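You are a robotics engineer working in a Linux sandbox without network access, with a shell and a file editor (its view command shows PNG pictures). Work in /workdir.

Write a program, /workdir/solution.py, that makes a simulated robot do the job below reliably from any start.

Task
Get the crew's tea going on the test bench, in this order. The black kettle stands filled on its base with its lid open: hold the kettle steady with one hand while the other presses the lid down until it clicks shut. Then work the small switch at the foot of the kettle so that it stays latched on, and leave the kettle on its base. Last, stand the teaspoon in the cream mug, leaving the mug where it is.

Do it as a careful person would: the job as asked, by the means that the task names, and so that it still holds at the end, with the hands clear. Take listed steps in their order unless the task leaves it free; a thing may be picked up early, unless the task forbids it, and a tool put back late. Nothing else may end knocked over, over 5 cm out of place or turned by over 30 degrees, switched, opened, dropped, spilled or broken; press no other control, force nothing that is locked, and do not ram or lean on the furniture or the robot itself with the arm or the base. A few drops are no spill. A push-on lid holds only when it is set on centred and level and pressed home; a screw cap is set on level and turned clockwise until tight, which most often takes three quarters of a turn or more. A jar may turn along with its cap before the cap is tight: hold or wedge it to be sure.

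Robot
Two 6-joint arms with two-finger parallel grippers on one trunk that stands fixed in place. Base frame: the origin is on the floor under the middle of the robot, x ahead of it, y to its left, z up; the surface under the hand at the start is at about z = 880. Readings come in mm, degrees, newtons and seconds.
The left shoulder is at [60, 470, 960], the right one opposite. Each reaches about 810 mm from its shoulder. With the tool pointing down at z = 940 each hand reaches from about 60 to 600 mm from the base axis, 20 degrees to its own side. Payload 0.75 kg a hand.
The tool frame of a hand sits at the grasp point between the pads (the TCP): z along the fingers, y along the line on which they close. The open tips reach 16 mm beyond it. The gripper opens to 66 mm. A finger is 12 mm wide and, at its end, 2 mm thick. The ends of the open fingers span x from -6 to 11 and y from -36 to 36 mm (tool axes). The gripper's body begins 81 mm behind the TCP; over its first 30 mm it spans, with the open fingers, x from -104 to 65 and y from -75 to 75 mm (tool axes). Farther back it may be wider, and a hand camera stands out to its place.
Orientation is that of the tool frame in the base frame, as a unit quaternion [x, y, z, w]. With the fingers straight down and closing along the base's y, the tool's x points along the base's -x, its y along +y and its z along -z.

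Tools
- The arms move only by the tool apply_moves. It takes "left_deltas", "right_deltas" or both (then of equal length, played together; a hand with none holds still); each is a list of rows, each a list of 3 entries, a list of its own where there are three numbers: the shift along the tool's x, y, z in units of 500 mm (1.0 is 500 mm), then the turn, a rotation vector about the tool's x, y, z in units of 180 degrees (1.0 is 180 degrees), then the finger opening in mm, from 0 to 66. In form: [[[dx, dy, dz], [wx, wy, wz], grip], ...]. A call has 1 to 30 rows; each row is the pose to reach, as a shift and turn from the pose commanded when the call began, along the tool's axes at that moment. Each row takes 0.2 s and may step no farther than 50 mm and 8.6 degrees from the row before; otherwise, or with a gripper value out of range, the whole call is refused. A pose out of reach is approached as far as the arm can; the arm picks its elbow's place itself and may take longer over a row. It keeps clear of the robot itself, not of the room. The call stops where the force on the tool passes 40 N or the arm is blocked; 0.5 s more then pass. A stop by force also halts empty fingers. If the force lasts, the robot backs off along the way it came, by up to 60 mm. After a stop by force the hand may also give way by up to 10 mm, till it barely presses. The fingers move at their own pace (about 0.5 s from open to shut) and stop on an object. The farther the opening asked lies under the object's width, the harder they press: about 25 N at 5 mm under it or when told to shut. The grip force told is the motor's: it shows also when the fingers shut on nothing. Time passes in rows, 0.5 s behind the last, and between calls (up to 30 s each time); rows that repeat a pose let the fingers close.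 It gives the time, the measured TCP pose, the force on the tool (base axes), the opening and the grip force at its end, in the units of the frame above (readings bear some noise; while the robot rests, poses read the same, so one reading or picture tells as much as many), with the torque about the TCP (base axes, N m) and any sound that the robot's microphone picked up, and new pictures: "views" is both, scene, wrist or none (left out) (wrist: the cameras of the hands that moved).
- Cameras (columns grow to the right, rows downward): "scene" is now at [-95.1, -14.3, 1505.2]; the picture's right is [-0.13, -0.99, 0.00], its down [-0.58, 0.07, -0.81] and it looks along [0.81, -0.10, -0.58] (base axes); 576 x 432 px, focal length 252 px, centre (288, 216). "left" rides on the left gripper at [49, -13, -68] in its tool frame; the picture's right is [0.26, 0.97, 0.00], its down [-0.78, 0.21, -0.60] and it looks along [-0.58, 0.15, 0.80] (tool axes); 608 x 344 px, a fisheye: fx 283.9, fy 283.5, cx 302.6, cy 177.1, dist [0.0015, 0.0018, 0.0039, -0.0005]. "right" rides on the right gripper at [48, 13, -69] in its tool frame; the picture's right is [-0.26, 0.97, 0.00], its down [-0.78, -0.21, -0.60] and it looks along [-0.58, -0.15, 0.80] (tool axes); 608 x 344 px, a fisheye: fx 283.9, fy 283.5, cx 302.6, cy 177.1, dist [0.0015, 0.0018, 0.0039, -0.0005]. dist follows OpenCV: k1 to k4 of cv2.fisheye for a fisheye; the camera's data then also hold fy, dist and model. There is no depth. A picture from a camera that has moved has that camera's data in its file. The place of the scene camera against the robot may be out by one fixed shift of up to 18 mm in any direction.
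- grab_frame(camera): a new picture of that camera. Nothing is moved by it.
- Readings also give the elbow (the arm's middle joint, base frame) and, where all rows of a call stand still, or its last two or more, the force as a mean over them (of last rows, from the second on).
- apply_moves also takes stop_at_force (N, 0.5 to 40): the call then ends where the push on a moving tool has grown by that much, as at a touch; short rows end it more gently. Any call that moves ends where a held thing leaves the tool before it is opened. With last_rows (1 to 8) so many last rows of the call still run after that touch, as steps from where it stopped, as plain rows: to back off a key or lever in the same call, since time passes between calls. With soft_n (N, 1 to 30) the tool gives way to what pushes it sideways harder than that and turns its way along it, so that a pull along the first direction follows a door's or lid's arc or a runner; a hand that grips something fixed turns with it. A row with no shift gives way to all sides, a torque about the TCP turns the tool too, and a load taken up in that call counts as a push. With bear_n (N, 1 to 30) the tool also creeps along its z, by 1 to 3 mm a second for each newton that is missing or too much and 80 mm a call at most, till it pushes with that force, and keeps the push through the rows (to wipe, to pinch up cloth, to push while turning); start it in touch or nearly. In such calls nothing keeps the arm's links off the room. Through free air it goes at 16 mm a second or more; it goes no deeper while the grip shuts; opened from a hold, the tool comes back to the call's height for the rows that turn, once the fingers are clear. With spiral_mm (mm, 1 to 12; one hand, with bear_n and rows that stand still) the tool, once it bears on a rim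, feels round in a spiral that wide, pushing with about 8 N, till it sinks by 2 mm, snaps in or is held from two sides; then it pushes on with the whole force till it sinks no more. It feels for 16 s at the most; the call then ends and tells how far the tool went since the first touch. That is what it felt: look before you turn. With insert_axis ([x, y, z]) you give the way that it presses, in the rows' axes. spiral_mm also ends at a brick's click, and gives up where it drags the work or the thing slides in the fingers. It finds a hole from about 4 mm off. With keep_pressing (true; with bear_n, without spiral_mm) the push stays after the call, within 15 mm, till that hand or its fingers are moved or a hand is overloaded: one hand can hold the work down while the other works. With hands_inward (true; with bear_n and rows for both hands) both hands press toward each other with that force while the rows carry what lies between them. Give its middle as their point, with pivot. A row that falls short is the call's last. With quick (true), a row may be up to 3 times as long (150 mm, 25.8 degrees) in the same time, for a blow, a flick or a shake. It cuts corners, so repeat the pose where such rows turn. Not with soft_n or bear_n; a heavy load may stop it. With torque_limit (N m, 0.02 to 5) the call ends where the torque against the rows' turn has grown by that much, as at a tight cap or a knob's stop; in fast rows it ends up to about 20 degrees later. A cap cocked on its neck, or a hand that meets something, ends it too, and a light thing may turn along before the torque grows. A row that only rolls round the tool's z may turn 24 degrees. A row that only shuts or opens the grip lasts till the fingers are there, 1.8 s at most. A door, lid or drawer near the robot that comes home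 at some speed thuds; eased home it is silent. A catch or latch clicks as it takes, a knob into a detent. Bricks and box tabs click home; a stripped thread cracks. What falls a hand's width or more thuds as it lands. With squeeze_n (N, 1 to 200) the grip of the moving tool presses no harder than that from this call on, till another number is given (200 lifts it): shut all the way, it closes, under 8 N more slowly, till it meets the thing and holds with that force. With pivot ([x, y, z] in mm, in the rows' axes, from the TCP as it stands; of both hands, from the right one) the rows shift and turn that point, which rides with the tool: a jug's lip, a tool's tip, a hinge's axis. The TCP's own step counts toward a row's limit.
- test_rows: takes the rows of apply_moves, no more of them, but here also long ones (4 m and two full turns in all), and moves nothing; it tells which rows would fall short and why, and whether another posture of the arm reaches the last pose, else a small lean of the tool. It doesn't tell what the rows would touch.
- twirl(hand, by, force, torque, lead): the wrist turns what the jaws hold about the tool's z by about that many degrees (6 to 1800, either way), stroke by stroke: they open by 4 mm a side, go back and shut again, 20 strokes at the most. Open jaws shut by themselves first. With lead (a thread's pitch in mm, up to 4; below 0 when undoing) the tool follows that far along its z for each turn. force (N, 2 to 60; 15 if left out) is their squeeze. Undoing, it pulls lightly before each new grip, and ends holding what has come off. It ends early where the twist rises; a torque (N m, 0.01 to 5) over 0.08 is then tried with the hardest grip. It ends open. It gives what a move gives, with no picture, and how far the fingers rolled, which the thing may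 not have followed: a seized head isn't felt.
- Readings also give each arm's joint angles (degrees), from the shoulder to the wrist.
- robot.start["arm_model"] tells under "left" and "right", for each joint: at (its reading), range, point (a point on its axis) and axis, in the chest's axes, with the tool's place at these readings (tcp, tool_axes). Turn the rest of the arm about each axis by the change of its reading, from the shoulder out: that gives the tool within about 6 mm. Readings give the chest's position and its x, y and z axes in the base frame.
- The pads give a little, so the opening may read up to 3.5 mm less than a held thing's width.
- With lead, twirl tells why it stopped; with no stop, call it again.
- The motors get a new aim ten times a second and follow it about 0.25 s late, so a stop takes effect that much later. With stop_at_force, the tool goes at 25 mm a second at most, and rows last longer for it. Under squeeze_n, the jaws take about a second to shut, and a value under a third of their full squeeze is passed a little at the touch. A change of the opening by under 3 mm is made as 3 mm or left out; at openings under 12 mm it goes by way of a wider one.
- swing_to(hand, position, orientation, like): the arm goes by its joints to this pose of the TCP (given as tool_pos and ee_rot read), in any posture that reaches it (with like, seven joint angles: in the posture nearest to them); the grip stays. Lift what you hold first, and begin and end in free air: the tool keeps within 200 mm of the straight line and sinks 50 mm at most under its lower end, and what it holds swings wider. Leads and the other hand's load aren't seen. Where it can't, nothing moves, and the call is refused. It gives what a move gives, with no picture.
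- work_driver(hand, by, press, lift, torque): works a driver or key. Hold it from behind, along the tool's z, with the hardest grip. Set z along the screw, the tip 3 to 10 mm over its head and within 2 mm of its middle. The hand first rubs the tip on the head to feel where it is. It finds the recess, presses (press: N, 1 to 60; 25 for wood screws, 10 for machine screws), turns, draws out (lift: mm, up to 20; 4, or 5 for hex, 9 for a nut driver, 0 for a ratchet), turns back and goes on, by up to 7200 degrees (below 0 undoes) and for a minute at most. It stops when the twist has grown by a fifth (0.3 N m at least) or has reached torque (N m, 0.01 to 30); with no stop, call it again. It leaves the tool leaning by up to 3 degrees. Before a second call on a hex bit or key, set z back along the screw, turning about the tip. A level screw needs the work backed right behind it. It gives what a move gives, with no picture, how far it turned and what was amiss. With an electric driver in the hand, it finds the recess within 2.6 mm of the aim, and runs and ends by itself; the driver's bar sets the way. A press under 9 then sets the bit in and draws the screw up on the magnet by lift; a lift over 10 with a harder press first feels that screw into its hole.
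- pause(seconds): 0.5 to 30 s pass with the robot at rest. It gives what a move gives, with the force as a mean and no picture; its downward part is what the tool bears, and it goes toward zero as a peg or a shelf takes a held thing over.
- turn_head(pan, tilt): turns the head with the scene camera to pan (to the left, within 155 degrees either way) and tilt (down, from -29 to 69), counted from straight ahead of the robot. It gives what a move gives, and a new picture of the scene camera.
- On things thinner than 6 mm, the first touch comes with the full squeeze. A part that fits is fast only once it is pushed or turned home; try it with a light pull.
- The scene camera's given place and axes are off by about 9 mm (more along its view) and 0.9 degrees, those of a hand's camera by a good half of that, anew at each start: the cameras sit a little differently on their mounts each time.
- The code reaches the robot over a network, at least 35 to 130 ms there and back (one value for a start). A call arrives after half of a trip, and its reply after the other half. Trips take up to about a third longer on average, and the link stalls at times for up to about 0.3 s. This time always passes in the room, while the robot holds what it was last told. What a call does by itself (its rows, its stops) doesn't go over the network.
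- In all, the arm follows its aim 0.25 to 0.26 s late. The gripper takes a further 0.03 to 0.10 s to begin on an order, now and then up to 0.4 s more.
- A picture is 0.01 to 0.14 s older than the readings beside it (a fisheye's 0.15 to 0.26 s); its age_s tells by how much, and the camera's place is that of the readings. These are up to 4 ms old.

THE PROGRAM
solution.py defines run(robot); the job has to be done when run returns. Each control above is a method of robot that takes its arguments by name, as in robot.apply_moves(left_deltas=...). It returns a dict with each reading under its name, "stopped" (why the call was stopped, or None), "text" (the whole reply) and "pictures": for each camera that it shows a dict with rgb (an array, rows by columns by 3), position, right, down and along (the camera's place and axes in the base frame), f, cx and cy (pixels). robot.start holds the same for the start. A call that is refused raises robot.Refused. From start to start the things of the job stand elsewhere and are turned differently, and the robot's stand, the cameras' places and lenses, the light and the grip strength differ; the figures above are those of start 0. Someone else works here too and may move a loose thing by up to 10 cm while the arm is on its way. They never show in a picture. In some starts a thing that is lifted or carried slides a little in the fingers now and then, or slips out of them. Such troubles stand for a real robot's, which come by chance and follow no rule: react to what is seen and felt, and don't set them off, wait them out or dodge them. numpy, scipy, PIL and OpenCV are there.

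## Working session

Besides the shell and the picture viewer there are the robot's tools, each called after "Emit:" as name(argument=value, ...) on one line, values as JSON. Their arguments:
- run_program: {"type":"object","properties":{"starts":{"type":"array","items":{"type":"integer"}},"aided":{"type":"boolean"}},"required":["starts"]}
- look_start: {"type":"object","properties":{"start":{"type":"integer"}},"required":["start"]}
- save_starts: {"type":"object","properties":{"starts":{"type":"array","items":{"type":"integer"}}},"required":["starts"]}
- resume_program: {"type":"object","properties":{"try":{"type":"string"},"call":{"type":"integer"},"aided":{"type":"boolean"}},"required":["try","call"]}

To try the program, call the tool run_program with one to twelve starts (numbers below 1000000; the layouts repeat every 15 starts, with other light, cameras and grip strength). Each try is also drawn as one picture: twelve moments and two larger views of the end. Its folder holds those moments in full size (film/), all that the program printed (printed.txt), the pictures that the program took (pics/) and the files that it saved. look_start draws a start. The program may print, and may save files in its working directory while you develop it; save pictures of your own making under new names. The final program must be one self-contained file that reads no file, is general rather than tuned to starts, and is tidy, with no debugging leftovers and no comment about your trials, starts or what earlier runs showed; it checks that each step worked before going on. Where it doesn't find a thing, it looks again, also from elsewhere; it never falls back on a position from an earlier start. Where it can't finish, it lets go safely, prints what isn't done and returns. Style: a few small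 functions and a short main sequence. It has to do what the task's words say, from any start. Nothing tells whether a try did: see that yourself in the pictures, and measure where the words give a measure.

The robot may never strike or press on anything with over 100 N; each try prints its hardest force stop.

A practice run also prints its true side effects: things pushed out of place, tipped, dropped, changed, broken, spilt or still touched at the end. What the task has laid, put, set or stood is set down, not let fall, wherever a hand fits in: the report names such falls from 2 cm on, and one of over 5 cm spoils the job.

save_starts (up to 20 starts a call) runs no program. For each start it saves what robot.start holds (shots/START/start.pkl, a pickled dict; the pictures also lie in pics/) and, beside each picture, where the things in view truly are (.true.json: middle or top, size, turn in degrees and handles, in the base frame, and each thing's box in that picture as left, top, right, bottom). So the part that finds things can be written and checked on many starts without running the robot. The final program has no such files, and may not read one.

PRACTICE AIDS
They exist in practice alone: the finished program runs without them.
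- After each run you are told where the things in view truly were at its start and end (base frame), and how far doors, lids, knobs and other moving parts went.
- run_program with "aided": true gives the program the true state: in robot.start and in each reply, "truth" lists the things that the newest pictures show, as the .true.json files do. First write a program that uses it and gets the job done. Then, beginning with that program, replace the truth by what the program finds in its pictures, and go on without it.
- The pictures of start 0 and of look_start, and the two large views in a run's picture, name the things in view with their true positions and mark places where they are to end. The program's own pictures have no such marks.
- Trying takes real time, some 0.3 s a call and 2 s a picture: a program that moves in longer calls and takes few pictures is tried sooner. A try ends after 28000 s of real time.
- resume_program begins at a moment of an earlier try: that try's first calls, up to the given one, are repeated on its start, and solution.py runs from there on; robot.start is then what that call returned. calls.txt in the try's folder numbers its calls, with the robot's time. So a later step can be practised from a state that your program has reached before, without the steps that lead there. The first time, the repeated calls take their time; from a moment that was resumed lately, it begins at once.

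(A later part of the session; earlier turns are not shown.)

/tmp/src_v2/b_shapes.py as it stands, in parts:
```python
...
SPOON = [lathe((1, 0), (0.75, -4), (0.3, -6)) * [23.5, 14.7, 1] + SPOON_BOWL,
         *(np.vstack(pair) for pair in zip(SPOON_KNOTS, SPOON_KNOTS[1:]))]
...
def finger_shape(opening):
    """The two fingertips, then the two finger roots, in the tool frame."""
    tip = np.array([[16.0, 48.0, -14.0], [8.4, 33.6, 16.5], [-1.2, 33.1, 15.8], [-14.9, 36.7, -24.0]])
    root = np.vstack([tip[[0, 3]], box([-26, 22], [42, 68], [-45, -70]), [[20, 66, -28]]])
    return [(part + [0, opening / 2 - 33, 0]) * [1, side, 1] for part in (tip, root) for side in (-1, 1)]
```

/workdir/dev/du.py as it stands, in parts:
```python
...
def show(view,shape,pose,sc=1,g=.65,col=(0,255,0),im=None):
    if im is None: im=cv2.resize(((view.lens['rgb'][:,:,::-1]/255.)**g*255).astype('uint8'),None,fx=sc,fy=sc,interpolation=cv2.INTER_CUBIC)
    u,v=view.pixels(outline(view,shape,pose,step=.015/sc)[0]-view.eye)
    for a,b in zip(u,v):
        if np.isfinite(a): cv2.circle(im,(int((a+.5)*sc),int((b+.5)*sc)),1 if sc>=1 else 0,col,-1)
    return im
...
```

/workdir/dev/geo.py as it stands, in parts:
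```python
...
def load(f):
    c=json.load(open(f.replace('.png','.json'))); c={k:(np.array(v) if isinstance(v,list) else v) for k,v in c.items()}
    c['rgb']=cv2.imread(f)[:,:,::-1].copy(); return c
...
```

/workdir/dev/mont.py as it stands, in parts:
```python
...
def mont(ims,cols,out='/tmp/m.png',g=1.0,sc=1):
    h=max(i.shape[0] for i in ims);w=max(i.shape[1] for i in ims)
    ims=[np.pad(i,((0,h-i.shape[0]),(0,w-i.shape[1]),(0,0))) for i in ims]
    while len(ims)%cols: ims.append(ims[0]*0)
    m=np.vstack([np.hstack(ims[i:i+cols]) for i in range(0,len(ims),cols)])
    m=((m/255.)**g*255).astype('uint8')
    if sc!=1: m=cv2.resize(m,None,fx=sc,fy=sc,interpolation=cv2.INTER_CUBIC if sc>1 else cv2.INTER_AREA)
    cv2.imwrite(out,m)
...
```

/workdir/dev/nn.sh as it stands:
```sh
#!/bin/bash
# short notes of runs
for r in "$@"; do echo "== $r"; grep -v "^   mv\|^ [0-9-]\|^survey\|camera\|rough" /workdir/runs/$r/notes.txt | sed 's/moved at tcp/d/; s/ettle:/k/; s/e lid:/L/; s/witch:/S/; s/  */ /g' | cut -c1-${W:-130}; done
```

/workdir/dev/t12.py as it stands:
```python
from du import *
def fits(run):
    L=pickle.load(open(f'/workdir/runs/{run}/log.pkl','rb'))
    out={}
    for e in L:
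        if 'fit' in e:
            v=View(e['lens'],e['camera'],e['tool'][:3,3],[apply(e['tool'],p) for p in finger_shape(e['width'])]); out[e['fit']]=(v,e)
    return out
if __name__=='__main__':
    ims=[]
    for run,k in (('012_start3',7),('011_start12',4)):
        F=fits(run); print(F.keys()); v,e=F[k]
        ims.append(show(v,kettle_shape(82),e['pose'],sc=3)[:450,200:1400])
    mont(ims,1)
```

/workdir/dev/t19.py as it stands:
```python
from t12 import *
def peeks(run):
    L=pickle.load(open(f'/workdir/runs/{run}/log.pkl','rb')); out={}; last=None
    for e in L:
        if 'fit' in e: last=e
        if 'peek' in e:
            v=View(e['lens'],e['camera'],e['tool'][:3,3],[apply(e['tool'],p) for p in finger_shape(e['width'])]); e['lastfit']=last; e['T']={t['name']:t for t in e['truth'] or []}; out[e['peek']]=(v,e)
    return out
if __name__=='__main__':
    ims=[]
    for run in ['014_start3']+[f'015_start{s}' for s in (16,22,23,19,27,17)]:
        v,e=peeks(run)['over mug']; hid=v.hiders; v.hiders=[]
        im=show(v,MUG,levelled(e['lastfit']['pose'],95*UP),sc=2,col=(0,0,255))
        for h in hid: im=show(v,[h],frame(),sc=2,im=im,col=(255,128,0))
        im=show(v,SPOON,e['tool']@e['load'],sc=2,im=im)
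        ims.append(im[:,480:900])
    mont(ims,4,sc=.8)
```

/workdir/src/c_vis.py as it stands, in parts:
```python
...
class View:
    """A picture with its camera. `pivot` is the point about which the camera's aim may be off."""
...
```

Emit:
run_program(starts=[30,36,39,40,41,43,44], aided=true)

```text
start 30: the program ran to its end; ended at 139 s after 88 calls; force stops 0; side effects: none; picture: runs/018_start30/film.png
truly, at the start (base frame, mm): kettle middle [420.0, 69.0, 994.0], turned -90.0 degrees; kettle lid middle [421.0, 47.0, 1152.0], turned to 81.7 degrees (shut 0.0, open 82.0); kettle switch middle [323.0, 45.0, 918.0], turned to 0.0 degrees (shut 0.0, open 14.0); teaspoon middle [413.0, -152.0, 887.0], turned -23.0 degrees; mug middle [367.0, -311.0, 927.0], turned -53.0 degrees; heat gun middle [599.0, 414.0, 908.0], turned -90.0 degrees; lid middle [660.0, -630.0, 1023.0], turned -90.0 degrees; chain link middle [614.0, -431.0, 890.0], turned to 0.0 degrees (shut -50.0, open 50.0); chain link middle [617.0, -415.0, 890.0], turned to -0.0 degrees (shut -50.0, open 50.0); chain offcut middle [622.0, -392.0, 890.0], turned -101.0 degrees; piston middle [560.0, 700.0, 902.0], turned -90.0 degrees; chain link middle [626.0, -369.0, 890.0], turned to -0.0 degrees (shut -50.0, open 50.0); brake fluid bottle middle [660.0, -630.0, 954.0], turned -90.0 degrees
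truly, at the end (base frame, mm): kettle middle [419.0, 73.0, 994.0], turned -92.0 degrees; kettle lid middle [421.0, 101.0, 1095.0], turned to -0.0 degrees (shut 0.0, open 82.0); kettle switch middle [323.0, 53.0, 909.0], turned to 14.0 degrees (shut 0.0, open 14.0); teaspoon middle [356.0, -272.0, 952.0], turned -104.0 degrees; mug middle [367.0, -311.0, 927.0], turned -53.0 degrees; heat gun trigger middle [578.0, 444.0, 907.0], slid to -0.0 (shut 0.0, open 4.0); heat gun middle [599.0, 414.0, 908.0], turned -90.0 degrees; chain link middle [614.0, -431.0, 890.0], turned to 0.0 degrees (shut -50.0, open 50.0); chain link middle [617.0, -415.0, 890.0], turned to -0.0 degrees (shut -50.0, open 50.0); chain offcut middle [622.0, -392.0, 890.0], turned -101.0 degrees; fairing fastener middle [590.0, -264.0, 886.0], turned -62.0 degrees; chain link middle [626.0, -369.0, 890.0], turned to -0.0 degrees (shut -50.0, open 50.0); lid middle [660.0, -630.0, 1023.0], turned -90.0 degrees; piston middle [560.0, 700.0, 902.0], turned -90.0 degrees; fairing fastener middle [650.0, -252.0, 886.0], turned -76.0 degrees; chain link middle [685.0, -369.0, 890.0], turned to 0.0 degrees (shut -50.0, open 50.0)
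truly, parts that move: kettle lid turns from 0 (shut) to 82 (open) degrees: 81.7 at the start, -0 to 81.9 on the way, -0 at the end; kettle switch turns from 0 (shut) to 14 (open) degrees: 0 at the start, 0 to 14 on the way, 14 at the end; chain link turns from -50 (shut) to 50 (open) degrees: 0 at the start, 0 to 0 on the way, 0 at the end; chain link turns from -50 (shut) to 50 (open) degrees: -0 at the start, -0 to -0 on the way, -0 at the end; chain link turns from -50 (shut) to 50 (open) degrees: -0 at the start, -0 to -0 on the way, -0 at the end; chain link turns from -50 (shut) to 50 (open) degrees: -0 at the start, -0 to -0 on the way, -0 at the end; heat gun trigger slides from 0 (shut) to 4 (open) mm: -0 at the start, -0 to -0 on the way, -0 at the end; chain link turns from -50 (shut) to 50 (open) degrees: -0 at the start, -0 to -0 on the way, -0 at the end
The lid is shut, the kettle was switched on and the spoon stands in the mug.

start 36: the program ran to its end; ended at 271 s after 171 calls; force stops 0; side effects: none; picture: runs/018_start36/film.png
truly, at the start (base frame, mm): kettle middle [420.0, 119.0, 994.0], turned -90.0 degrees; kettle lid middle [421.0, 97.0, 1152.0], turned to 81.7 degrees (shut 0.0, open 82.0); kettle switch middle [323.0, 95.0, 918.0], turned to 0.0 degrees (shut 0.0, open 14.0); teaspoon middle [273.0, -15.0, 887.0], turned 89.0 degrees; mug middle [413.0, -130.0, 927.0], turned 90.0 degrees; heat gun middle [599.0, 464.0, 908.0], turned -90.0 degrees; lid middle [660.0, -580.0, 1023.0], turned -90.0 degrees; chain link middle [614.0, -381.0, 890.0], turned to 0.0 degrees (shut -50.0, open 50.0); workshop rag middle [550.0, -690.0, 883.0], its own corners [[470.0, -629.0, 881.0], [470.0, -635.0, 883.0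], [473.0, -635.0, 884.0], [477.0, -630.0, 886.0]], 27% lying open; chain link middle [617.0, -365.0, 890.0], turned to -0.0 degrees (shut -50.0, open 50.0); brake fluid bottle middle [660.0, -580.0, 954.0], turned -90.0 degrees; tool battery pack middle [630.0, 340.0, 911.0], turned -86.0 degrees; kettle base middle [420.0, 150.0, 891.0], turned -90.0 degrees; chain offcut middle [622.0, -342.0, 890.0], turned -101.0 degrees; chain link middle [626.0, -319.0, 890.0], turned to -0.0 degrees (shut -50.0, open 50.0)
truly, at the end (base frame, mm): kettle middle [420.0, 119.0, 994.0], turned -90.0 degrees; kettle lid middle [421.0, 147.0, 1095.0], turned to -0.0 degrees (shut 0.0, open 82.0); kettle switch middle [324.0, 96.0, 918.0], turned to -0.0 degrees (shut 0.0, open 14.0); teaspoon middle [407.0, -119.0, 954.0], turned -119.0 degrees; mug middle [412.0, -129.0, 927.0], turned 89.0 degrees; fairing fastener middle [590.0, -214.0, 886.0], turned -62.0 degrees; chain link middle [626.0, -319.0, 890.0], turned to -0.0 degrees (shut -50.0, open 50.0); chain offcut middle [622.0, -342.0, 890.0], turned -101.0 degrees; chain link middle [617.0, -365.0, 890.0], turned to -0.0 degrees (shut -50.0, open 50.0); chain link middle [614.0, -381.0, 890.0], turned to 0.0 degrees (shut -50.0, open 50.0); fairing fastener middle [650.0, -202.0, 886.0], turned -76.0 degrees; heat gun trigger middle [578.0, 494.0, 907.0], slid to -0.0 (shut 0.0, open 4.0); heat gun middle [599.0, 464.0, 908.0], turned -90.0 degrees; chain link middle [685.0, -319.0, 890.0], turned to 0.0 degrees (shut -50.0, open 50.0); ride height shim middle [545.0, 10.0, 883.0], turned -90.0 degrees; chain offcut middle [689.0, -342.0, 890.0], turned -81.0 degrees
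truly, parts that move: kettle lid turns from 0 (shut) to 82 (open) degrees: 81.7 at the start, -0 to 81.8 on the way, -0 at the end; kettle switch turns from 0 (shut) to 14 (open) degrees: 0 at the start, 0 to 14 on the way, -0 at the end; chain link turns from -50 (shut) to 50 (open) degrees: 0 at the start, 0 to 0 on the way, 0 at the end; chain link turns from -50 (shut) to 50 (open) degrees: -0 at the start, -0 to -0 on the way, -0 at the end; chain link turns from -50 (shut) to 50 (open) degrees: -0 at the start, -0 to -0 on the way, -0 at the end; chain link turns from -50 (shut) to 50 (open) degrees: -0 at the start, -0 to -0 on the way, -0 at the end; heat gun trigger slides from 0 (shut) to 4 (open) mm: -0 at the start, -0 to -0 on the way, -0 at the end; chain link turns from -50 (shut) to 50 (open) degrees: 0 at the start, 0 to 0 on the way, 0 at the end
the spoon could not be pinched
The lid is shut, the kettle was switched on and the spoon stands in the mug.

start 39: the program ran to its end; ended at 146 s after 90 calls; force stops 0; side effects: none; picture: runs/018_start39/film.png
truly, at the start (base frame, mm): kettle middle [370.0, 119.0, 994.0], turned -90.0 degrees; kettle lid middle [371.0, 97.0, 1152.0], turned to 81.7 degrees (shut 0.0, open 82.0); kettle switch middle [273.0, 95.0, 918.0], turned to 0.0 degrees (shut 0.0, open 14.0); teaspoon middle [244.0, -134.0, 887.0], turned 86.0 degrees; mug middle [387.0, -189.0, 927.0], turned -28.0 degrees; heat gun trigger middle [528.0, 494.0, 907.0], slid to -0.0 (shut 0.0, open 4.0); heat gun middle [549.0, 464.0, 908.0], turned -90.0 degrees; lid middle [610.0, -580.0, 1023.0], turned -90.0 degrees; chain link middle [564.0, -381.0, 890.0], turned to 0.0 degrees (shut -50.0, open 50.0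); chain link middle [567.0, -365.0, 890.0], turned to -0.0 degrees (shut -50.0, open 50.0); brake fluid bottle middle [610.0, -580.0, 954.0], turned -90.0 degrees; tool battery pack middle [580.0, 340.0, 911.0], turned -86.0 degrees; chain offcut middle [572.0, -342.0, 890.0], turned -101.0 degrees; workshop rag middle [500.0, -690.0, 883.0], its own corners [[420.0, -629.0, 881.0], [420.0, -635.0, 883.0], [423.0, -635.0, 884.0], [427.0, -630.0, 886.0]], 27% lying open; kettle base middle [370.0, 150.0, 891.0], turned -90.0 degrees; sample cup middle [640.0, -480.0, 903.0], turned -90.0 degrees
truly, at the end (base frame, mm): kettle middle [372.0, 120.0, 994.0], turned -89.0 degrees; kettle lid middle [372.0, 148.0, 1095.0], turned to -0.0 degrees (shut 0.0, open 82.0); kettle switch middle [277.0, 95.0, 909.0], turned to 14.0 degrees (shut 0.0, open 14.0); teaspoon middle [378.0, -158.0, 951.0], turned -98.0 degrees; mug middle [387.0, -189.0, 927.0], turned -28.0 degrees; fairing fastener middle [540.0, -214.0, 886.0], turned -62.0 degrees; chain offcut middle [572.0, -342.0, 890.0], turned -101.0 degrees; chain link middle [564.0, -381.0, 890.0], turned to 0.0 degrees (shut -50.0, open 50.0); heat gun trigger middle [528.0, 494.0, 907.0], slid to -0.0 (shut 0.0, open 4.0); heat gun middle [549.0, 464.0, 908.0], turned -90.0 degrees; fairing fastener middle [600.0, -202.0, 886.0], turned -76.0 degrees; lid middle [610.0, -580.0, 1023.0], turned -90.0 degrees; tool battery pack middle [580.0, 340.0, 911.0], turned -86.0 degrees; sample cup middle [640.0, -480.0, 903.0], turned -90.0 degrees; fairing fastener middle [660.0, -190.0, 886.0], turned -90.0 degrees; brake fluid bottle middle [610.0, -580.0, 954.0], turned -90.0 degrees
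truly, parts that move: kettle lid turns from 0 (shut) to 82 (open) degrees: 81.7 at the start, -0 to 81.8 on the way, -0 at the end; kettle switch turns from 0 (shut) to 14 (open) degrees: 0 at the start, 0 to 14 on the way, 14 at the end; heat gun trigger slides from 0 (shut) to 4 (open) mm: -0 at the start, -0 to -0 on the way, -0 at the end; chain link turns from -50 (shut) to 50 (open) degrees: 0 at the start, 0 to 0 on the way, 0 at the end; chain link turns from -50 (shut) to 50 (open) degrees: -0 at the start, -0 to -0 on the way, -0 at the end; chain link turns from -50 (shut) to 50 (open) degrees: 0 at the start, 0 to 0 on the way, 0 at the end; chain link turns from -50 (shut) to 50 (open) degrees: 0 at the start, 0 to 0 on the way, 0 at the end; chain link turns from -50 (shut) to 50 (open) degrees: -0 at the start, -0 to -0 on the way, -0 at the end
The lid is shut, the kettle was switched on and the spoon stands in the mug.

start 40: the program ran to its end; ended at 210 s after 135 calls; force stops 0; side effects: none; picture: runs/018_start40/film.png
truly, at the start (base frame, mm): kettle middle [370.0, 69.0, 994.0], turned -90.0 degrees; kettle lid middle [371.0, 47.0, 1152.0], turned to 81.7 degrees (shut 0.0, open 82.0); kettle switch middle [273.0, 45.0, 918.0], turned to 0.0 degrees (shut 0.0, open 14.0); teaspoon middle [309.0, -88.0, 887.0], turned 1.0 degrees; mug middle [391.0, -272.0, 927.0], turned -77.0 degrees; heat gun trigger middle [528.0, 444.0, 907.0], slid to -0.0 (shut 0.0, open 4.0); heat gun middle [549.0, 414.0, 908.0], turned -90.0 degrees; lid middle [610.0, -630.0, 1023.0], turned -90.0 degrees; chain link middle [564.0, -431.0, 890.0], turned to 0.0 degrees (shut -50.0, open 50.0); chain link middle [567.0, -415.0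, 890.0], turned to -0.0 degrees (shut -50.0, open 50.0); chain offcut middle [572.0, -392.0, 890.0], turned -101.0 degrees; chain link middle [576.0, -369.0, 890.0], turned to -0.0 degrees (shut -50.0, open 50.0); piston middle [510.0, 700.0, 902.0], turned -90.0 degrees; brake fluid bottle middle [610.0, -630.0, 954.0], turned -90.0 degrees; fairing fastener middle [540.0, -264.0, 886.0], turned -62.0 degrees; tool battery pack middle [580.0, 290.0, 911.0], turned -86.0 degrees
truly, at the end (base frame, mm): kettle middle [375.0, 70.0, 994.0], turned -92.0 degrees; kettle lid middle [376.0, 98.0, 1095.0], turned to -0.0 degrees (shut 0.0, open 82.0); kettle switch middle [277.0, 48.0, 918.0], turned to -0.0 degrees (shut 0.0, open 14.0); teaspoon middle [400.0, -235.0, 952.0], turned -108.0 degrees; mug middle [391.0, -272.0, 927.0], turned -77.0 degrees; heat gun trigger middle [528.0, 444.0, 907.0], slid to -0.0 (shut 0.0, open 4.0); chain offcut middle [572.0, -392.0, 890.0], turned -101.0 degrees; fairing fastener middle [540.0, -264.0, 886.0], turned -62.0 degrees; chain link middle [564.0, -431.0, 890.0], turned to 0.0 degrees (shut -50.0, open 50.0); heat gun middle [549.0, 414.0, 908.0], turned -90.0 degrees; chain link middle [576.0, -369.0, 890.0], turned to -0.0 degrees (shut -50.0, open 50.0); fairing fastener middle [600.0, -252.0, 886.0], turned -76.0 degrees; chain link middle [635.0, -369.0, 890.0], turned to 0.0 degrees (shut -50.0, open 50.0); chain offcut middle [639.0, -392.0, 890.0], turned -81.0 degrees; chain link middle [645.0, -431.0, 890.0], turned to -0.0 degrees (shut -50.0, open 50.0); piston middle [510.0, 700.0, 902.0], turned -90.0 degrees
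truly, parts that move: kettle lid turns from 0 (shut) to 82 (open) degrees: 81.7 at the start, -0 to 82 on the way, -0 at the end; kettle switch turns from 0 (shut) to 14 (open) degrees: 0 at the start, 0 to 14 on the way, -0 at the end; heat gun trigger slides from 0 (shut) to 4 (open) mm: -0 at the start, -0 to -0 on the way, -0 at the end; chain link turns from -50 (shut) to 50 (open) degrees: 0 at the start, 0 to 0 on the way, 0 at the end; chain link turns from -50 (shut) to 50 (open) degrees: -0 at the start, -0 to -0 on the way, -0 at the end; chain link turns from -50 (shut) to 50 (open) degrees: -0 at the start, -0 to -0 on the way, -0 at the end; chain link turns from -50 (shut) to 50 (open) degrees: -0 at the start, -0 to -0 on the way, -0 at the end; chain link turns from -50 (shut) to 50 (open) degrees: 0 at the start, 0 to 0 on the way, 0 at the end
the right hand was stopped: stopped in row 6 (right hand): the held thing left the tool; the commanded pose is now the measured one
The lid is shut, the kettle was switched on and the spoon stands in the mug.

start 41: the program ran to its end; ended at 316 s after 168 calls; force stops 0; side effects: none; picture: runs/018_start41/film.png
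truly, at the start (base frame, mm): kettle middle [470.0, 69.0, 994.0], turned -90.0 degrees; kettle lid middle [471.0, 47.0, 1152.0], turned to 81.7 degrees (shut 0.0, open 82.0); kettle switch middle [373.0, 45.0, 918.0], turned to 0.0 degrees (shut 0.0, open 14.0); teaspoon middle [360.0, -71.0, 887.0], turned 2.0 degrees; mug middle [500.0, -240.0, 927.0], turned -44.0 degrees; heat gun middle [649.0, 414.0, 908.0], turned -90.0 degrees
truly, at the end (base frame, mm): kettle middle [469.0, 67.0, 994.0], turned -91.0 degrees; kettle lid middle [470.0, 95.0, 1095.0], turned to -0.0 degrees (shut 0.0, open 82.0); kettle switch middle [373.0, 45.0, 909.0], turned to 14.0 degrees (shut 0.0, open 14.0); teaspoon middle [498.0, -209.0, 952.0], turned -114.0 degrees; mug middle [500.0, -240.0, 927.0], turned -44.0 degrees; fairing fastener middle [640.0, -264.0, 886.0], turned -62.0 degrees; fairing fastener middle [700.0, -252.0, 886.0], turned -76.0 degrees; sample cup middle [740.0, -530.0, 903.0], turned -90.0 degrees; fairing fastener middle [760.0, -240.0, 886.0], turned -90.0 degrees; brake fluid bottle middle [710.0, -630.0, 954.0], turned -90.0 degrees; heat gun trigger middle [628.0, 444.0, 907.0], slid to -0.0 (shut 0.0, open 4.0); heat gun middle [649.0, 414.0, 908.0], turned -90.0 degrees; ride height shim middle [595.0, -40.0, 883.0], turned -90.0 degrees; used brake pad middle [671.0, -80.0, 883.0], turned -102.0 degrees; chain breaker handle middle [890.0, -450.0, 1052.0], turned to 0.0 degrees (shut 0.0, open 1080.0)
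truly, parts that move: kettle lid turns from 0 (shut) to 82 (open) degrees: 81.7 at the start, -0 to 82 on the way, -0 at the end; kettle switch turns from 0 (shut) to 14 (open) degrees: 0 at the start, 0 to 14 on the way, 14 at the end; chain link turns from -50 (shut) to 50 (open) degrees: -0 at the start, -0 to -0 on the way, -0 at the end; gauge power switch turns from 0 (shut) to 90 (open) degrees: 0 at the start, 0 to 0 on the way, 0 at the end; chain link turns from -50 (shut) to 50 (open) degrees: -0 at the start, -0 to -0 on the way, -0 at the end; heat gun trigger slides from 0 (shut) to 4 (open) mm: -0 at the start, -0 to -0 on the way, -0 at the end; rivet press lever turns from 0 (shut) to 80 (open) degrees: -0 at the start, -0 to -0 on the way, -0 at the end; chain breaker handle turns from 0 (shut) to 1080 (open) degrees: 0 at the start, 0 to 0 on the way, 0 at the end
the left hand's camera does not show the kettle where it should be
the left hand's camera does not show the kettle where it should be
the left hand's camera does not show the kettle where it should be
the left hand's camera does not show the kettle where it should be
The lid is shut, the kettle was switched on and the spoon stands in the mug.

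start 43: the program ran to its end; ended at 140 s after 89 calls; force stops 0; side effects: none; picture: runs/018_start43/film.png
truly, at the start (base frame, mm): kettle middle [370.0, 69.0, 994.0], turned -90.0 degrees; kettle lid middle [371.0, 47.0, 1152.0], turned to 81.7 degrees (shut 0.0, open 82.0); kettle switch middle [273.0, 45.0, 918.0], turned to 0.0 degrees (shut 0.0, open 14.0); teaspoon middle [284.0, -153.0, 887.0], turned -73.0 degrees; mug middle [448.0, -145.0, 927.0], turned -92.0 degrees; heat gun trigger middle [528.0, 444.0, 907.0], slid to -0.0 (shut 0.0, open 4.0); heat gun middle [549.0, 414.0, 908.0], turned -90.0 degrees; lid middle [610.0, -630.0, 1023.0], turned -90.0 degrees; chain link middle [564.0, -431.0, 890.0], turned to 0.0 degrees (shut -50.0, open 50.0); chain link middle [567.0, -415.0, 890.0], turned to -0.0 degrees (shut -50.0, open 50.0); chain offcut middle [572.0, -392.0, 890.0], turned -101.0 degrees; chain link middle [576.0, -369.0, 890.0], turned to -0.0 degrees (shut -50.0, open 50.0); piston middle [510.0, 700.0, 902.0], turned -90.0 degrees; brake fluid bottle middle [610.0, -630.0, 954.0], turned -90.0 degrees; tool battery pack middle [580.0, 290.0, 911.0], turned -86.0 degrees; fairing fastener middle [540.0, -264.0, 886.0], turned -62.0 degrees
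truly, at the end (base frame, mm): kettle middle [368.0, 70.0, 994.0], turned -89.0 degrees; kettle lid middle [368.0, 98.0, 1095.0], turned to -0.0 degrees (shut 0.0, open 82.0); kettle switch middle [273.0, 44.0, 909.0], turned to 14.0 degrees (shut 0.0, open 14.0); teaspoon middle [450.0, -103.0, 952.0], turned -97.0 degrees; mug middle [448.0, -145.0, 927.0], turned -92.0 degrees; fairing fastener middle [540.0, -264.0, 886.0], turned -62.0 degrees; fairing fastener middle [600.0, -252.0, 886.0], turned -76.0 degrees; ride height shim middle [495.0, -40.0, 883.0], turned -90.0 degrees; used brake pad middle [571.0, -80.0, 883.0], turned -102.0 degrees; fairing fastener middle [660.0, -240.0, 886.0], turned -90.0 degrees; heat gun trigger middle [528.0, 444.0, 907.0], slid to -0.0 (shut 0.0, open 4.0); heat gun middle [549.0, 414.0, 908.0], turned -90.0 degrees; brake pad middle [651.0, -70.0, 884.0], turned -85.0 degrees; data logger middle [560.0, 70.0, 919.0], turned -82.0 degrees; gauge power switch middle [768.0, -110.0, 1012.0], turned to 0.0 degrees (shut 0.0, open 90.0); rivet press ram middle [800.0, -270.0, 1015.0], slid to -0.0 (shut 0.0, open 46.0)
truly, parts that move: kettle lid turns from 0 (shut) to 82 (open) degrees: 81.7 at the start, -0 to 81.9 on the way, -0 at the end; kettle switch turns from 0 (shut) to 14 (open) degrees: 0 at the start, 0 to 14 on the way, 14 at the end; heat gun trigger slides from 0 (shut) to 4 (open) mm: -0 at the start, -0 to -0 on the way, -0 at the end; chain link turns from -50 (shut) to 50 (open) degrees: 0 at the start, 0 to 0 on the way, 0 at the end; chain link turns from -50 (shut) to 50 (open) degrees: -0 at the start, -0 to -0 on the way, -0 at the end; chain link turns from -50 (shut) to 50 (open) degrees: -0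 at the start, -0 to -0 on the way, -0 at the end; chain link turns from -50 (shut) to 50 (open) degrees: -0 at the start, -0 to -0 on the way, -0 at the end; chain link turns from -50 (shut) to 50 (open) degrees: 0 at the start, 0 to 0 on the way, 0 at the end
The lid is shut, the kettle was switched on and the spoon stands in the mug.

start 44: the program ran to its end; ended at 140 s after 89 calls; force stops 0; side effects: none; picture: runs/018_start44/film.png
truly, at the start (base frame, mm): kettle middle [370.0, 69.0, 994.0], turned -90.0 degrees; kettle lid middle [371.0, 47.0, 1152.0], turned to 81.7 degrees (shut 0.0, open 82.0); kettle switch middle [273.0, 45.0, 918.0], turned to 0.0 degrees (shut 0.0, open 14.0); teaspoon middle [386.0, -124.0, 887.0], turned 92.0 degrees; mug middle [365.0, -278.0, 927.0], turned 69.0 degrees; heat gun trigger middle [528.0, 444.0, 907.0], slid to -0.0 (shut 0.0, open 4.0); heat gun middle [549.0, 414.0, 908.0], turned -90.0 degrees; lid middle [610.0, -630.0, 1023.0], turned -90.0 degrees; chain link middle [564.0, -431.0, 890.0], turned to 0.0 degrees (shut -50.0, open 50.0); chain link middle [567.0, -415.0, 890.0], turned to -0.0 degrees (shut -50.0, open 50.0); chain offcut middle [572.0, -392.0, 890.0], turned -101.0 degrees; chain link middle [576.0, -369.0, 890.0], turned to -0.0 degrees (shut -50.0, open 50.0); brake fluid bottle middle [610.0, -630.0, 954.0], turned -90.0 degrees; tool battery pack middle [580.0, 290.0, 911.0], turned -86.0 degrees; fairing fastener middle [540.0, -264.0, 886.0], turned -62.0 degrees; sleeved sensor adaptor middle [595.0, 615.0, 886.0], turned -86.0 degrees
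truly, at the end (base frame, mm): kettle middle [373.0, 70.0, 994.0], turned -90.0 degrees; kettle lid middle [374.0, 98.0, 1095.0], turned to -0.0 degrees (shut 0.0, open 82.0); kettle switch middle [277.0, 47.0, 909.0], turned to 14.0 degrees (shut 0.0, open 14.0); teaspoon middle [374.0, -282.0, 950.0], turned -115.0 degrees; mug middle [365.0, -278.0, 927.0], turned 69.0 degrees; chain link middle [564.0, -431.0, 890.0], turned to 0.0 degrees (shut -50.0, open 50.0); chain offcut middle [572.0, -392.0, 890.0], turned -101.0 degrees; heat gun trigger middle [528.0, 444.0, 907.0], slid to -0.0 (shut 0.0, open 4.0); heat gun middle [549.0, 414.0, 908.0], turned -90.0 degrees; fairing fastener middle [540.0, -264.0, 886.0], turned -62.0 degrees; lid middle [610.0, -630.0, 1023.0], turned -90.0 degrees; brake fluid bottle middle [610.0, -630.0, 954.0], turned -90.0 degrees; chain offcut middle [639.0, -392.0, 890.0], turned -81.0 degrees; chain link middle [642.0, -415.0, 890.0], turned to 0.0 degrees (shut -50.0, open 50.0); sample cup middle [640.0, -530.0, 903.0], turned -90.0 degrees; chain link middle [645.0, -431.0, 890.0], turned to -0.0 degrees (shut -50.0, open 50.0)
truly, parts that move: kettle lid turns from 0 (shut) to 82 (open) degrees: 81.7 at the start, -0 to 82 on the way, -0 at the end; kettle switch turns from 0 (shut) to 14 (open) degrees: 0 at the start, 0 to 14 on the way, 14 at the end; heat gun trigger slides from 0 (shut) to 4 (open) mm: -0 at the start, -0 to -0 on the way, -0 at the end; chain link turns from -50 (shut) to 50 (open) degrees: 0 at the start, 0 to 0 on the way, 0 at the end; chain link turns from -50 (shut) to 50 (open) degrees: -0 at the start, -0 to -0 on the way, -0 at the end; chain link turns from -50 (shut) to 50 (open) degrees: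 -0 at the start, -0 to -0 on the way, -0 at the end; chain link turns from -50 (shut) to 50 (open) degrees: -0 at the start, -0 to -0 on the way, 0 at the end; chain link turns from -50 (shut) to 50 (open) degrees: -0 at the start, -0 to -0 on the way, -0 at the end
The lid is shut, the kettle was switched on and the spoon stands in the mug.
```

```bash
cd /workdir/dev; python3 rep.py 018_start{30,36,39,40,41,43,44}; W=140 ./nn.sh 018_start40 | sed -n '/lamp 0.[3-9]/,$p' | sed 's/k\[.*spoon:/spoon:/' | head -24
```

```text
018_start30 clicks 44.00 47.60 83.00 end 138.80 lamp 0.02 0.58 slant 10 load 0.45 -6 below 196 0.51 shows 0.29 minfit 0.73 rough 0.60 0.62 spoon 0.81 over mug [ -3  -2 129] in mug [-5  1  7] w 7.3 7.3
018_start36 clicks 41.20 80.00 189.30 end 270.90 lamp 0.02 0.55 slant 10 load 0.65 3 below 274 0.46 shows 0.91 minfit 0.7 rough 0.63 0.62 0.61 0.64 0.60 0.63 0.60 0.62 0.61 0.65 0.44 0.56 spoon 0.67 0.66 over mug [ -9   9 144] in mug [-13  15  25] w 7.0 6.5
      AGAIN
      AGAIN
      AGAIN
      AGAIN
      AGAIN
      TROUBLE the spoon could not be pinched
018_start39 clicks 42.30 82.60 end 146.40 lamp 0.02 0.52 slant 10 load 0.62 19 below 256 0.57 shows 0.70 minfit 0.78 rough 0.70 0.68 spoon 0.74 over mug [  4  -3 136] in mug [ 5 -3 15] w 7.0 7.0
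018_start40 clicks 40.00 85.00 193.80 end 210.00 lamp 0.04 0.46 slant 10 load 0.78 1 below 295 0.71 shows 1.05 minfit 0.78 rough 0.84 0.74 0.77 0.78 0.70 0.79 0.73 spoon 0.86 0.85 over mug [  5  -7 136] in mug [ 6 -4 13] w 7.2 7.0
      AGAIN
        !! right 149.70 None stopped in row 6 (right hand): the held thing left the tool; the commanded pose is now the measured one
      TROUBLE the right hand was stopped: stopped in row 6 (right hand): the held thing left the tool; the commanded pose is now the measured one
018_start41 clicks 217.10 258.70 end 316.10 lamp 0.01 0.54 slant 10 load 0.74 -6 below 439 0.67 shows 0.38 minfit 0.38 rough 0.76 0.74 spoon 0.75 over mug [  0  -5 131] in mug [ 2 -4  6] w 7.1 7.1
      TROUBLE the left hand's camera does not show the kettle where it should be
      TROUBLE the left hand's camera does not show the kettle where it should be
      TROUBLE the left hand's camera does not show the kettle where it should be
      TROUBLE the left hand's camera does not show the kettle where it should be
018_start43 clicks 43.80 81.90 end 139.90 lamp 0.01 0.55 slant 10 load 0.66 1 below 347 0.82 shows 0.56 minfit 0.78 rough 0.69 0.76 spoon 0.80 over mug [  1  -2 136] in mug [-2  2 10] w 7.2 7.2
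018_start44 clicks 40.70 81.10 end 140.00 lamp 0.02 0.49 slant 10 load 0.80 -1 below 329 0.83 shows 0.77 minfit 0.65 rough 0.76 0.71 spoon 0.60 over mug [ -2  -9 127] in mug [  4 -12   7] w 7.4 7.4
lamp 0.46
fit 7 r [300.3 -68.5 894.4] [ 0.5 -1.1 4.4] d [-12.3 5.7 12.1] 0.88
fit 8 r [294.3 -71.7 894.9] [0.5 0.5 4.5] d [-5.4 -3.8 1.8] 0.87
peek 88 touched w 33.00 spoon:[309 -88 887]/1.0/0 mug:[ 391 -272 927]/-77.0/0
AGAIN
fit 9 r [290.5 -34.8 894.8] [ 0.1 -0.6 30.4] d [ 11. -13.3 -1.6] 0.97
fit 10 r [294.6 -37.2 890.9] [ 0.3 -0.3 30.5] d [ 3.5 -3.4 -4.2] 0.94
fit 11 r [290.5 -41.4 888.1] [ 0.1 1.1 31.1] d [-2.5 -4.7 -1.3] 0.85
peek 152 touched w 33.50 spoon:[301 -56 887]/29.0/5 mug:[ 391 -272 927]/-77.0/0
peek 153 pinched w 7.20 spoon:[300 -55 887]/28.0/6 mug:[ 391 -272 927]/-77.0/0
 !! right 149.70 None stopped in row 6 (right hand): the held thing left the tool; the commanded pose is now the measured one
TROUBLE the right hand was stopped: stopped in row 6 (right hand): the held thing left the tool; the commanded pose is now the measured one
fit 12 r [281.4 -41.3 900.9] [ 0.5 0.6 31.2] d [-11.5 4.3 21.7] 0.91
fit 13 r [282.7 -41.8 894.1] [ 1.2 -0.2 31. ] d [ 1.4 -1.7 -7.7] 0.89
peek 197 touched w 34.00 spoon:[296 -56 887]/28.0/0 mug:[ 391 -272 927]/-77.0/0
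peek 198 pinched w 7.20 spoon:[296 -55 887]/28.0/7 mug:[ 391 -272 927]/-77.0/0
peek 200 lifted w 7.20 spoon:[ 290 -52 1021]/30.0/7 mug:[ 391 -272 927]/-77.0/0
standing plans [(23, 75), (26, 90), (29, 60), (32, 105)]
 !! right 193.80 click None
fit 14 r [ 395.6 -262.8 881.3] [-1.1 -1.8 0. ] d [-5.7 -4.4 2.1] 0.82
fit 15 r [ 395.4 -263.8 881.8] [-1.4 -1.5 0. ] d [-3.3 3. 1.9] 0.90
peek 206 sighted w 7.00 spoon:[ 370 -345 1079]/-111.0/69 mug:[ 391 -272 927]/-77.0/0
load 0.78 1
peek 209 over mug w 7.00 spoon:[ 397 -251 1085]/-120.0/81 mug:[ 391 -272 927]/-77.0/0
```

```bash
cd /workdir; f() { sed 's/  */ /g; s/ettle:.*spoon:/ /; s/moved at tcp/d/; s/ mug:.*//' | grep -v "^ [0-9-]\|rough" | cut -c1-135; }; sed -n '/^fit 7/,/AGAIN/p' runs/018_start36/notes.txt | f; echo ...; tac runs/018_start36/notes.txt | sed -n '/lifted/,/^fit/p' | tac | f; echo; sed -n '/^fit 7/,/TROUBLE/p' runs/018_start40/notes.txt | f
```

```text
fit 7 r [254.8 -2.6 880.7] [-0.2 0.5 85.6] d [-9.7 18.8 1. ] 0.91
 mv r t 105.70 [251.9 -33.7 952.3] err [-0.5 0.3 0.2] 0.30 f [1.8 1.6 6.6] w 66.00 q [ 66. 25. 75. 0. 80. -20.]
fit 8 r [261.3 -9.4 877. ] [-1. 0.5 83.6] d [ 5.1 -5.5 -3.5] 0.87
 mv r t 109.50 [255.7 -39.4 900.8] err [-2.1 1.3 1.1] 0.50 f [0.1 2.8 6.1] w 34.10 q [ 66. 27. 83. 0. 70. -18.]
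 mv r t 110.60 [258.1 -41.4 895.8] err [ 0.3 -0.7 0.1] 0.20 f [-1. 0.1 4.8] w 34.10 q [ 65. 27. 83. 0. 70. -18.]
 mv r t 111.80 [258.2 -41.4 895.6] err [ 0.4 -0.7 3.9] 0.00 f [ 0.6 1.1 12.4] w 34.10 q [ 65. 27. 83. -0. 70. -18.]
 mv r t 112.80 [258.2 -41.4 895.7] err [ 0.4 -0.7 2. ] 0.00 f [-0.1 2.1 7.2] w 34.10 q [ 65. 27. 83. -0. 70. -18.]
peek 81 touched w 34.10  [273 -15 887]/89.0/0
AGAIN
...
fit 18 r [254.9 -9.1 888.8] [ 1. -1.4 80. ] d [ 4.2 -6.2 -7.2] 0.89
 mv r t 237.90 [250. -43.4 912.3] err [ 1.1 -0.4 1.4] 0.50 f [1.4 2.1 6. ] w 33.80 q [ 65. 19. 93. 3. 58. -16.]
 mv r t 239.10 [248.7 -42.9 905.6] err [-0.2 0.1 -1.3] 0.10 f [-0.5 0.2 5.9] w 33.80 q [ 65. 20. 93. 3. 57. -16.]
 mv r t 240.10 [248.3 -43.5 903.5] err [-0.6 -0.5 0.6] 0.10 f [0.4 2.8 5.7] w 33.80 q [ 65. 20. 94. 3. 57. -16.]
 mv r t 241.30 [249.6 -42.6 899.1] err [0.7 0.4 0.2] 0.10 f [-1.2 1.9 6.3] w 33.80 q [ 65. 21. 94. 3. 56. -17.]
 mv r t 242.50 [249.8 -42.2 898.1] err [0.9 0.8 3.2] 0.10 f [ 3.1 5.3 15. ] w 33.80 q [ 65. 21. 94. 3. 56. -17.]
 mv r t 243.40 [249.8 -42.3 898.2] err [ 0.9 0.7 -6.7] 0.10 f [-3.6 -8. 6.9] w 33.50 q [ 65. 21. 94. 3. 56. -16.]
peek 276 touched w 33.50  [267 -14 887]/83.0/13
peek 277 pinched w 7.00  [256 -11 888]/85.0/3
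 mv r t 247.70 [ 248.9 -41.1 1032.5] err [ 1.7 -0.1 -6.8] 0.60 f [ 0.5 2. -8.5] w 7.00 q [ 65. 15. 76. 3. 80. -15.]
peek 279 lifted w 7.00  [ 263 -11 1020]/83.0/4

fit 7 r [300.3 -68.5 894.4] [ 0.5 -1.1 4.4] d [-12.3 5.7 12.1] 0.88
 mv r t 109.70 [232.8 -79.7 959.7] err [-1. 0.7 0.3] 0.30 f [-1.4 0.7 6.2] w 65.80 q [ 78. 6. 107. -31. 54. 75.]
fit 8 r [294.3 -71.7 894.9] [0.5 0.5 4.5] d [-5.4 -3.8 1.8] 0.87
 mv r t 113.50 [253.5 -74.1 920.1] err [-0.3 0.9 0.8] 0.50 f [-0.5 2.2 6.1] w 33.80 q [ 75. 11. 109. -34. 48. 77.]
 mv r t 114.70 [253.8 -75.1 915.6] err [-0. -0.1 0.3] 0.20 f [0.4 3.2 5.5] w 33.80 q [ 75. 12. 109. -35. 47. 77.]
 mv r t 116.00 [253.8 -75.2 911.1] err [-0. -0.2 -0.2] 0.20 f [-0.8 2.7 6.5] w 33.80 q [ 75. 12. 110. -35. 46. 78.]
 mv r t 117.20 [254.1 -74.8 907.3] err [ 0.3 0.2 -0. ] 0.30 f [-1.1 2.6 5.7] w 33.80 q [ 75. 12. 110. -35. 46. 79.]
 mv r t 118.40 [253.9 -75.1 903.4] err [ 0.1 -0.1 0.1] 0.30 f [0.2 2.1 5.5] w 33.80 q [ 75. 13. 110. -36. 45. 79.]
 mv r t 119.60 [254. -74. 901.3] err [0.2 1. 2. ] 0.40 f [-0.9 4.6 11.6] w 33.50 q [ 75. 13. 110. -36. 45. 79.]
 mv r t 120.80 [253.8 -73.8 901.2] err [-0. 1.2 5.9] 0.70 f [-2.7 1.4 17.7] w 33.00 q [ 75. 13. 111. -36. 44. 80.]
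 mv r t 121.90 [253.7 -73.8 901.3] err [ -0.1 1.2 -12. ] 0.60 f [-1.9 -0.2 9.7] w 33.00 q [ 75. 13. 110. -37. 44. 80.]
peek 88 touched w 33.00  [309 -88 887]/1.0/0
AGAIN
 mv r t 125.80 [ 196.1 -94.2 1002.3] err [-0.6 0.7 -2.3] 0.60 f [ 1.3 0.9 -9.7] w 40.50 q [ 83. -0. 107. -31. 63. 76.]
fit 9 r [290.5 -34.8 894.8] [ 0.1 -0.6 30.4] d [ 11. -13.3 -1.6] 0.97
fit 10 r [294.6 -37.2 890.9] [ 0.3 -0.3 30.5] d [ 3.5 -3.4 -4.2] 0.94
 mv r t 136.30 [236.3 -71.9 955.3] err [ 0.5 -0.2 -1.1] 0.20 f [-1. 1.9 6.3] w 66.00 q [ 75. 5. 110. -29. 47. 61.]
fit 11 r [290.5 -41.4 888.1] [ 0.1 1.1 31.1] d [-2.5 -4.7 -1.3] 0.85
 mv r t 140.20 [255.1 -61.3 914.6] err [-0.6 1.1 1.6] 0.10 f [-0.1 2. 6.5] w 34.00 q [ 73. 11. 110. -31. 40. 63.]
 mv r t 141.50 [256.1 -62. 908.9] err [ 0.4 0.4 -0.1] 0.10 f [-1.1 3.1 5.6] w 34.00 q [ 73. 12. 111. -32. 39. 63.]
 mv r t 142.70 [255.7 -63. 904.7] err [ 0. -0.6 -0.3] 0.10 f [0.7 3.3 6.2] w 34.00 q [ 73. 12. 111. -32. 38. 64.]
 mv r t 143.90 [255.8 -63.1 901.7] err [ 0.1 -0.7 0.7] 0.40 f [-0.2 -5.4 6.3] w 33.80 q [ 73. 12. 111. -33. 38. 65.]
 mv r t 145.10 [255.8 -62.6 901.7] err [ 0.1 -0.2 4.7] 0.20 f [-6.5 -8. 14.8] w 33.20 q [ 73. 12. 111. -33. 38. 64.]
 mv r t 146.10 [255.9 -62.8 901.7] err [ 0.2 -0.4 -5.3] 0.30 f [-3.1 -7.8 8.2] w 33.50 q [ 73. 12. 111. -33. 38. 64.]
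peek 152 touched w 33.50  [301 -56 887]/29.0/5
peek 153 pinched w 7.20  [300 -55 887]/28.0/6
 !! right 149.70 None stopped in row 6 (right hand): the held thing left the tool; the commanded pose is now the measured one
TROUBLE the right hand was stopped: stopped in row 6 (right hand): the held thing left the tool; the commanded pose is now the measured
```

```bash
cd /workdir/dev; python3 - <<'E'
from t19 import *
ims=[]
for run,idx in (('018_start36',(0,5)),('018_start40',(0,1))):
    L=pickle.load(open(f'/workdir/runs/{run}/log.pkl','rb')); k=0; last=None
    print(run,[e['camera'] for e in L if 'camera' in e][-1])
    for e in L:
        if 'fit' in e: last=e
        if e.get('peek')=='touched':
            if k in idx:
                for x in (last,e):
                    v=View(x['lens'],x['camera'],x['tool'][:3,3]); im=show(v,SPOON,last['pose'],sc=1)
                    for p in finger_shape(x['width'])[:2]: im=show(v,[p],x['tool'],im=im,col=(0,0,255))
                    ims.append(im[:,120:500])
            k+=1
mont(ims,4,sc=1)
E
```

```text
018_start36 [ 0.4 -0.8 -1.3]
018_start40 [-4.7  3.5  1.5]
```

View /tmp/m.png

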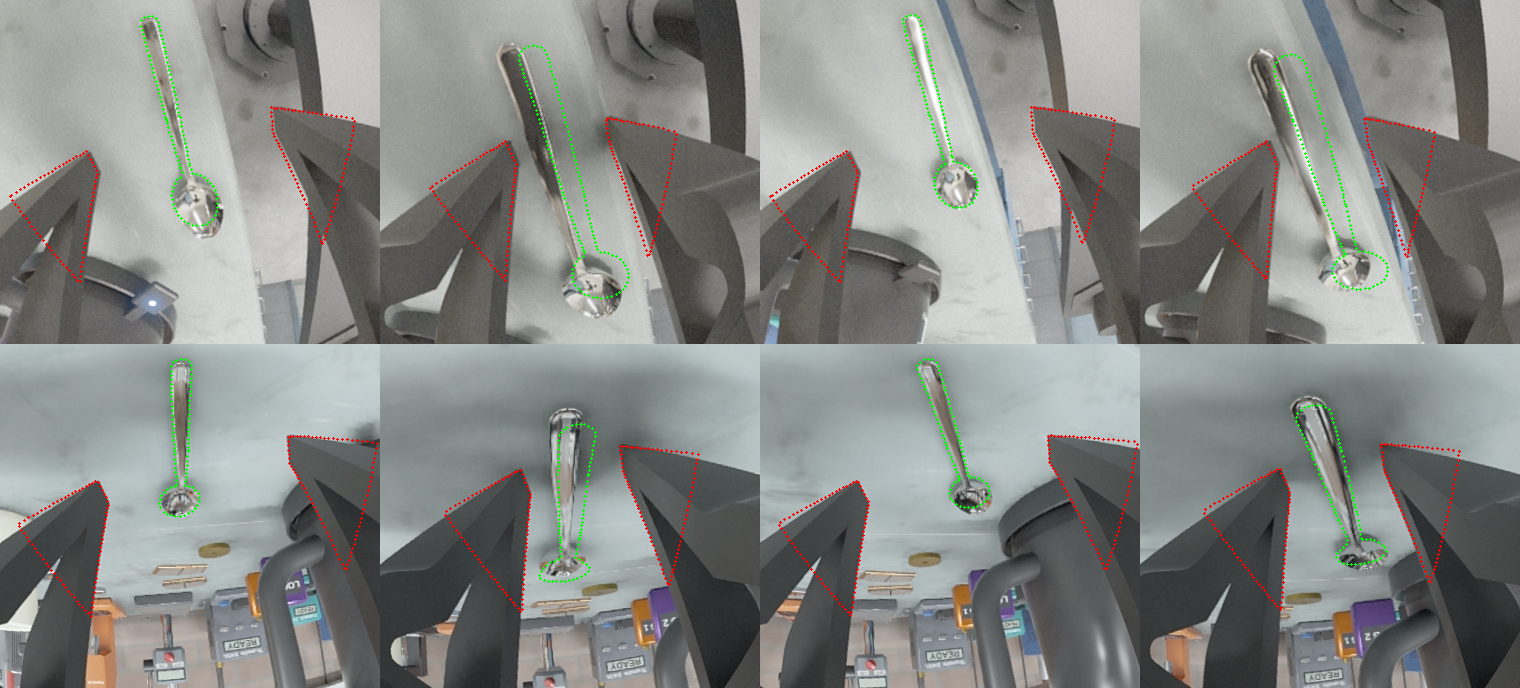

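```bash
cd /workdir/dev; python3 - <<'E'
from t19 import *
for run in ('018_start36','018_start40'):
    L=pickle.load(open(f'/workdir/runs/{run}/log.pkl','rb'))
    for i,e in enumerate(L):
        if e.get('peek')=='touched':
            t={x['name']:x for x in e['truth']}['teaspoon']; r=[x for x in L[i+1:i+4] if 'clock' in x][0]
            lean=np.degrees(np.arccos(-e['tool'][2,2]))
            print(run,t['centre'],t['yaw'],t['tilt'],'tool',e['tool'][:3,3],round(lean),'->',r['right_grip_width'],r['right_gripper_force'],r['right_tool_pos'],r['right_contact_force'],r.get('heard'))
E
grep -h -B1 "touched" ../runs/018_start36/notes.txt | grep mv | cut -c1-130;  grep -h -B2 "touched" ../runs/018_start36/notes.txt | grep mv | cut -c1-130 | awk 'NR%2'; python3 - <<'E'
import json,glob
for t in json.load(open(glob.glob('/workdir/shots/6/pics/*scene.true.json')[0]))['things']:
    if 'spoon' in t['name'] or 'bench' in t['name']: print(t)
E
```

```text
018_start36 [273.0, -15.0, 887.0] 89.0 0 tool [258.2 -41.4 895.7] 0 -> 28.1 29.6 [255.4, -41.3, 895.7] [-1.4, 4.9, 8.9] None
018_start36 [273.0, -15.0, 887.0] 89.0 0 tool [257.4 -40.2 895.7] 0 -> 29.6 29.7 [256.1, -40.3, 895.5] [-0.3, 1.9, 10.1] None
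018_start36 [273.0, -15.0, 887.0] 89.0 0 tool [257.4 -38.4 895.5] 1 -> 30.4 30.2 [256.7, -38.3, 895.5] [-3.0, 0.5, 9.3] None
018_start36 [273.0, -15.0, 887.0] 89.0 0 tool [257.4 -40.7 895.7] 0 -> 30.4 30.2 [256.7, -40.7, 895.7] [0.5, 2.4, 13.5] click
018_start36 [273.0, -15.0, 887.0] 89.0 0 tool [255.7 -40.3 895.5] 0 -> 20.8 30.2 [252.1, -40.3, 895.7] [-5.5, -3.3, 12.7] None
018_start36 [267.0, -14.0, 887.0] 83.0 13 tool [249.8 -42.3 898.2] 10 -> 7.0 30.1 [247.2, -41.0, 899.3] [-2.7, -2.5, 9.3] None
018_start40 [309.0, -88.0, 887.0] 1.0 0 tool [253.7 -73.8 901.3] 30 -> 1.5 33.0 [253.2, -71.9, 902.8] [-1.5, 3.0, 10.4] None
018_start40 [301.0, -56.0, 887.0] 29.0 5 tool [255.9 -62.8 901.7] 30 -> 7.2 32.6 [254.8, -61.7, 901.8] [-2.5, -5.9, 3.4] None
018_start40 [296.0, -56.0, 887.0] 28.0 0 tool [247.2 -62.3 901.8] 30 -> 7.2 33.0 [248.2, -61.8, 902.0] [-0.5, 1.6, 7.8] None
   mv r t 112.80 [258.2 -41.4 895.7] err [ 0.4 -0.7  2. ] 0.00 f [-0.1  2.1  7.2] w 34.10 q [ 65.  27.  83.  -0.  70. -18.]
   mv r t 137.00 [257.4 -40.2 895.7] err [ 1.1  0.5 -3.8] 0.40 f [ 1.   4.  11.3] w 33.80 q [ 65.  27.  83.  -0.  69. -20.]
   mv r t 159.00 [257.4 -38.4 895.5] err [0.1 0.8 4.2] 0.80 f [ 1.9  5.6 11.6] w 33.30 q [ 65.  27.  83.  -0.  69. -17.]
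   mv r t 183.70 [257.4 -40.7 895.7] err [ 1.   0.  -3.5] 0.50 f [ 1.6  3.3 13.5] w 33.80 q [ 65.  27.  83.   0.  69. -20.]
   mv r t 207.50 [255.7 -40.3 895.5] err [-0.3  0.3 -3.8] 0.50 f [ -7.7 -12.    5.4] w 33.50 q [ 66.  27.  83.  -0.  70. -19.]
   mv r t 243.40 [249.8 -42.3 898.2] err [ 0.9  0.7 -6.7] 0.10 f [-3.6 -8.   6.9] w 33.50 q [ 65.  21.  94.   3.  56. -16.]
   mv r t 111.80 [258.2 -41.4 895.6] err [ 0.4 -0.7  3.9] 0.00 f [ 0.6  1.1 12.4] w 34.10 q [ 65.  27.  83.  -0.  70. -18.]
   mv r t 136.00 [257.4 -40.1 895.6] err [1.1 0.6 6.1] 0.30 f [-3.4 -7.  11.6] w 33.80 q [ 65.  27.  83.  -0.  69. -20.]
   mv r t 158.10 [257.5 -38.3 895.4] err [0.2 0.9 6.1] 0.60 f [ 1.   9.  19.6] w 33.30 q [ 65.  27.  83.  -0.  69. -18.]
   mv r t 182.70 [257.4 -40.5 895.4] err [1.  0.2 6.2] 0.50 f [ 3.2  6.6 19.4] w 33.80 q [ 65.  27.  83.  -0.  69. -20.]
   mv r t 206.60 [255.9 -40.2 895.4] err [-0.1  0.4  6.1] 0.50 f [-1.1 -0.4 16.8] w 33.30 q [ 66.  27.  83.  -0.  69. -19.]
   mv r t 242.50 [249.8 -42.2 898.1] err [0.9 0.8 3.2] 0.10 f [ 3.1  5.3 15. ] w 33.80 q [ 65.  21.  94.   3.  56. -17.]
{'name': 'teaspoon', 'centre': [273.0, -15.0, 887.0], 'size': [140.0, 29.0, 14.0], 'yaw': 89.0, 'tilt': 0, 'foot_top_z': [880.0, 894.0], 'handles': [[273.0, -34.0, 887.0]], 'box': [272, 274, 317, 283]}
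```

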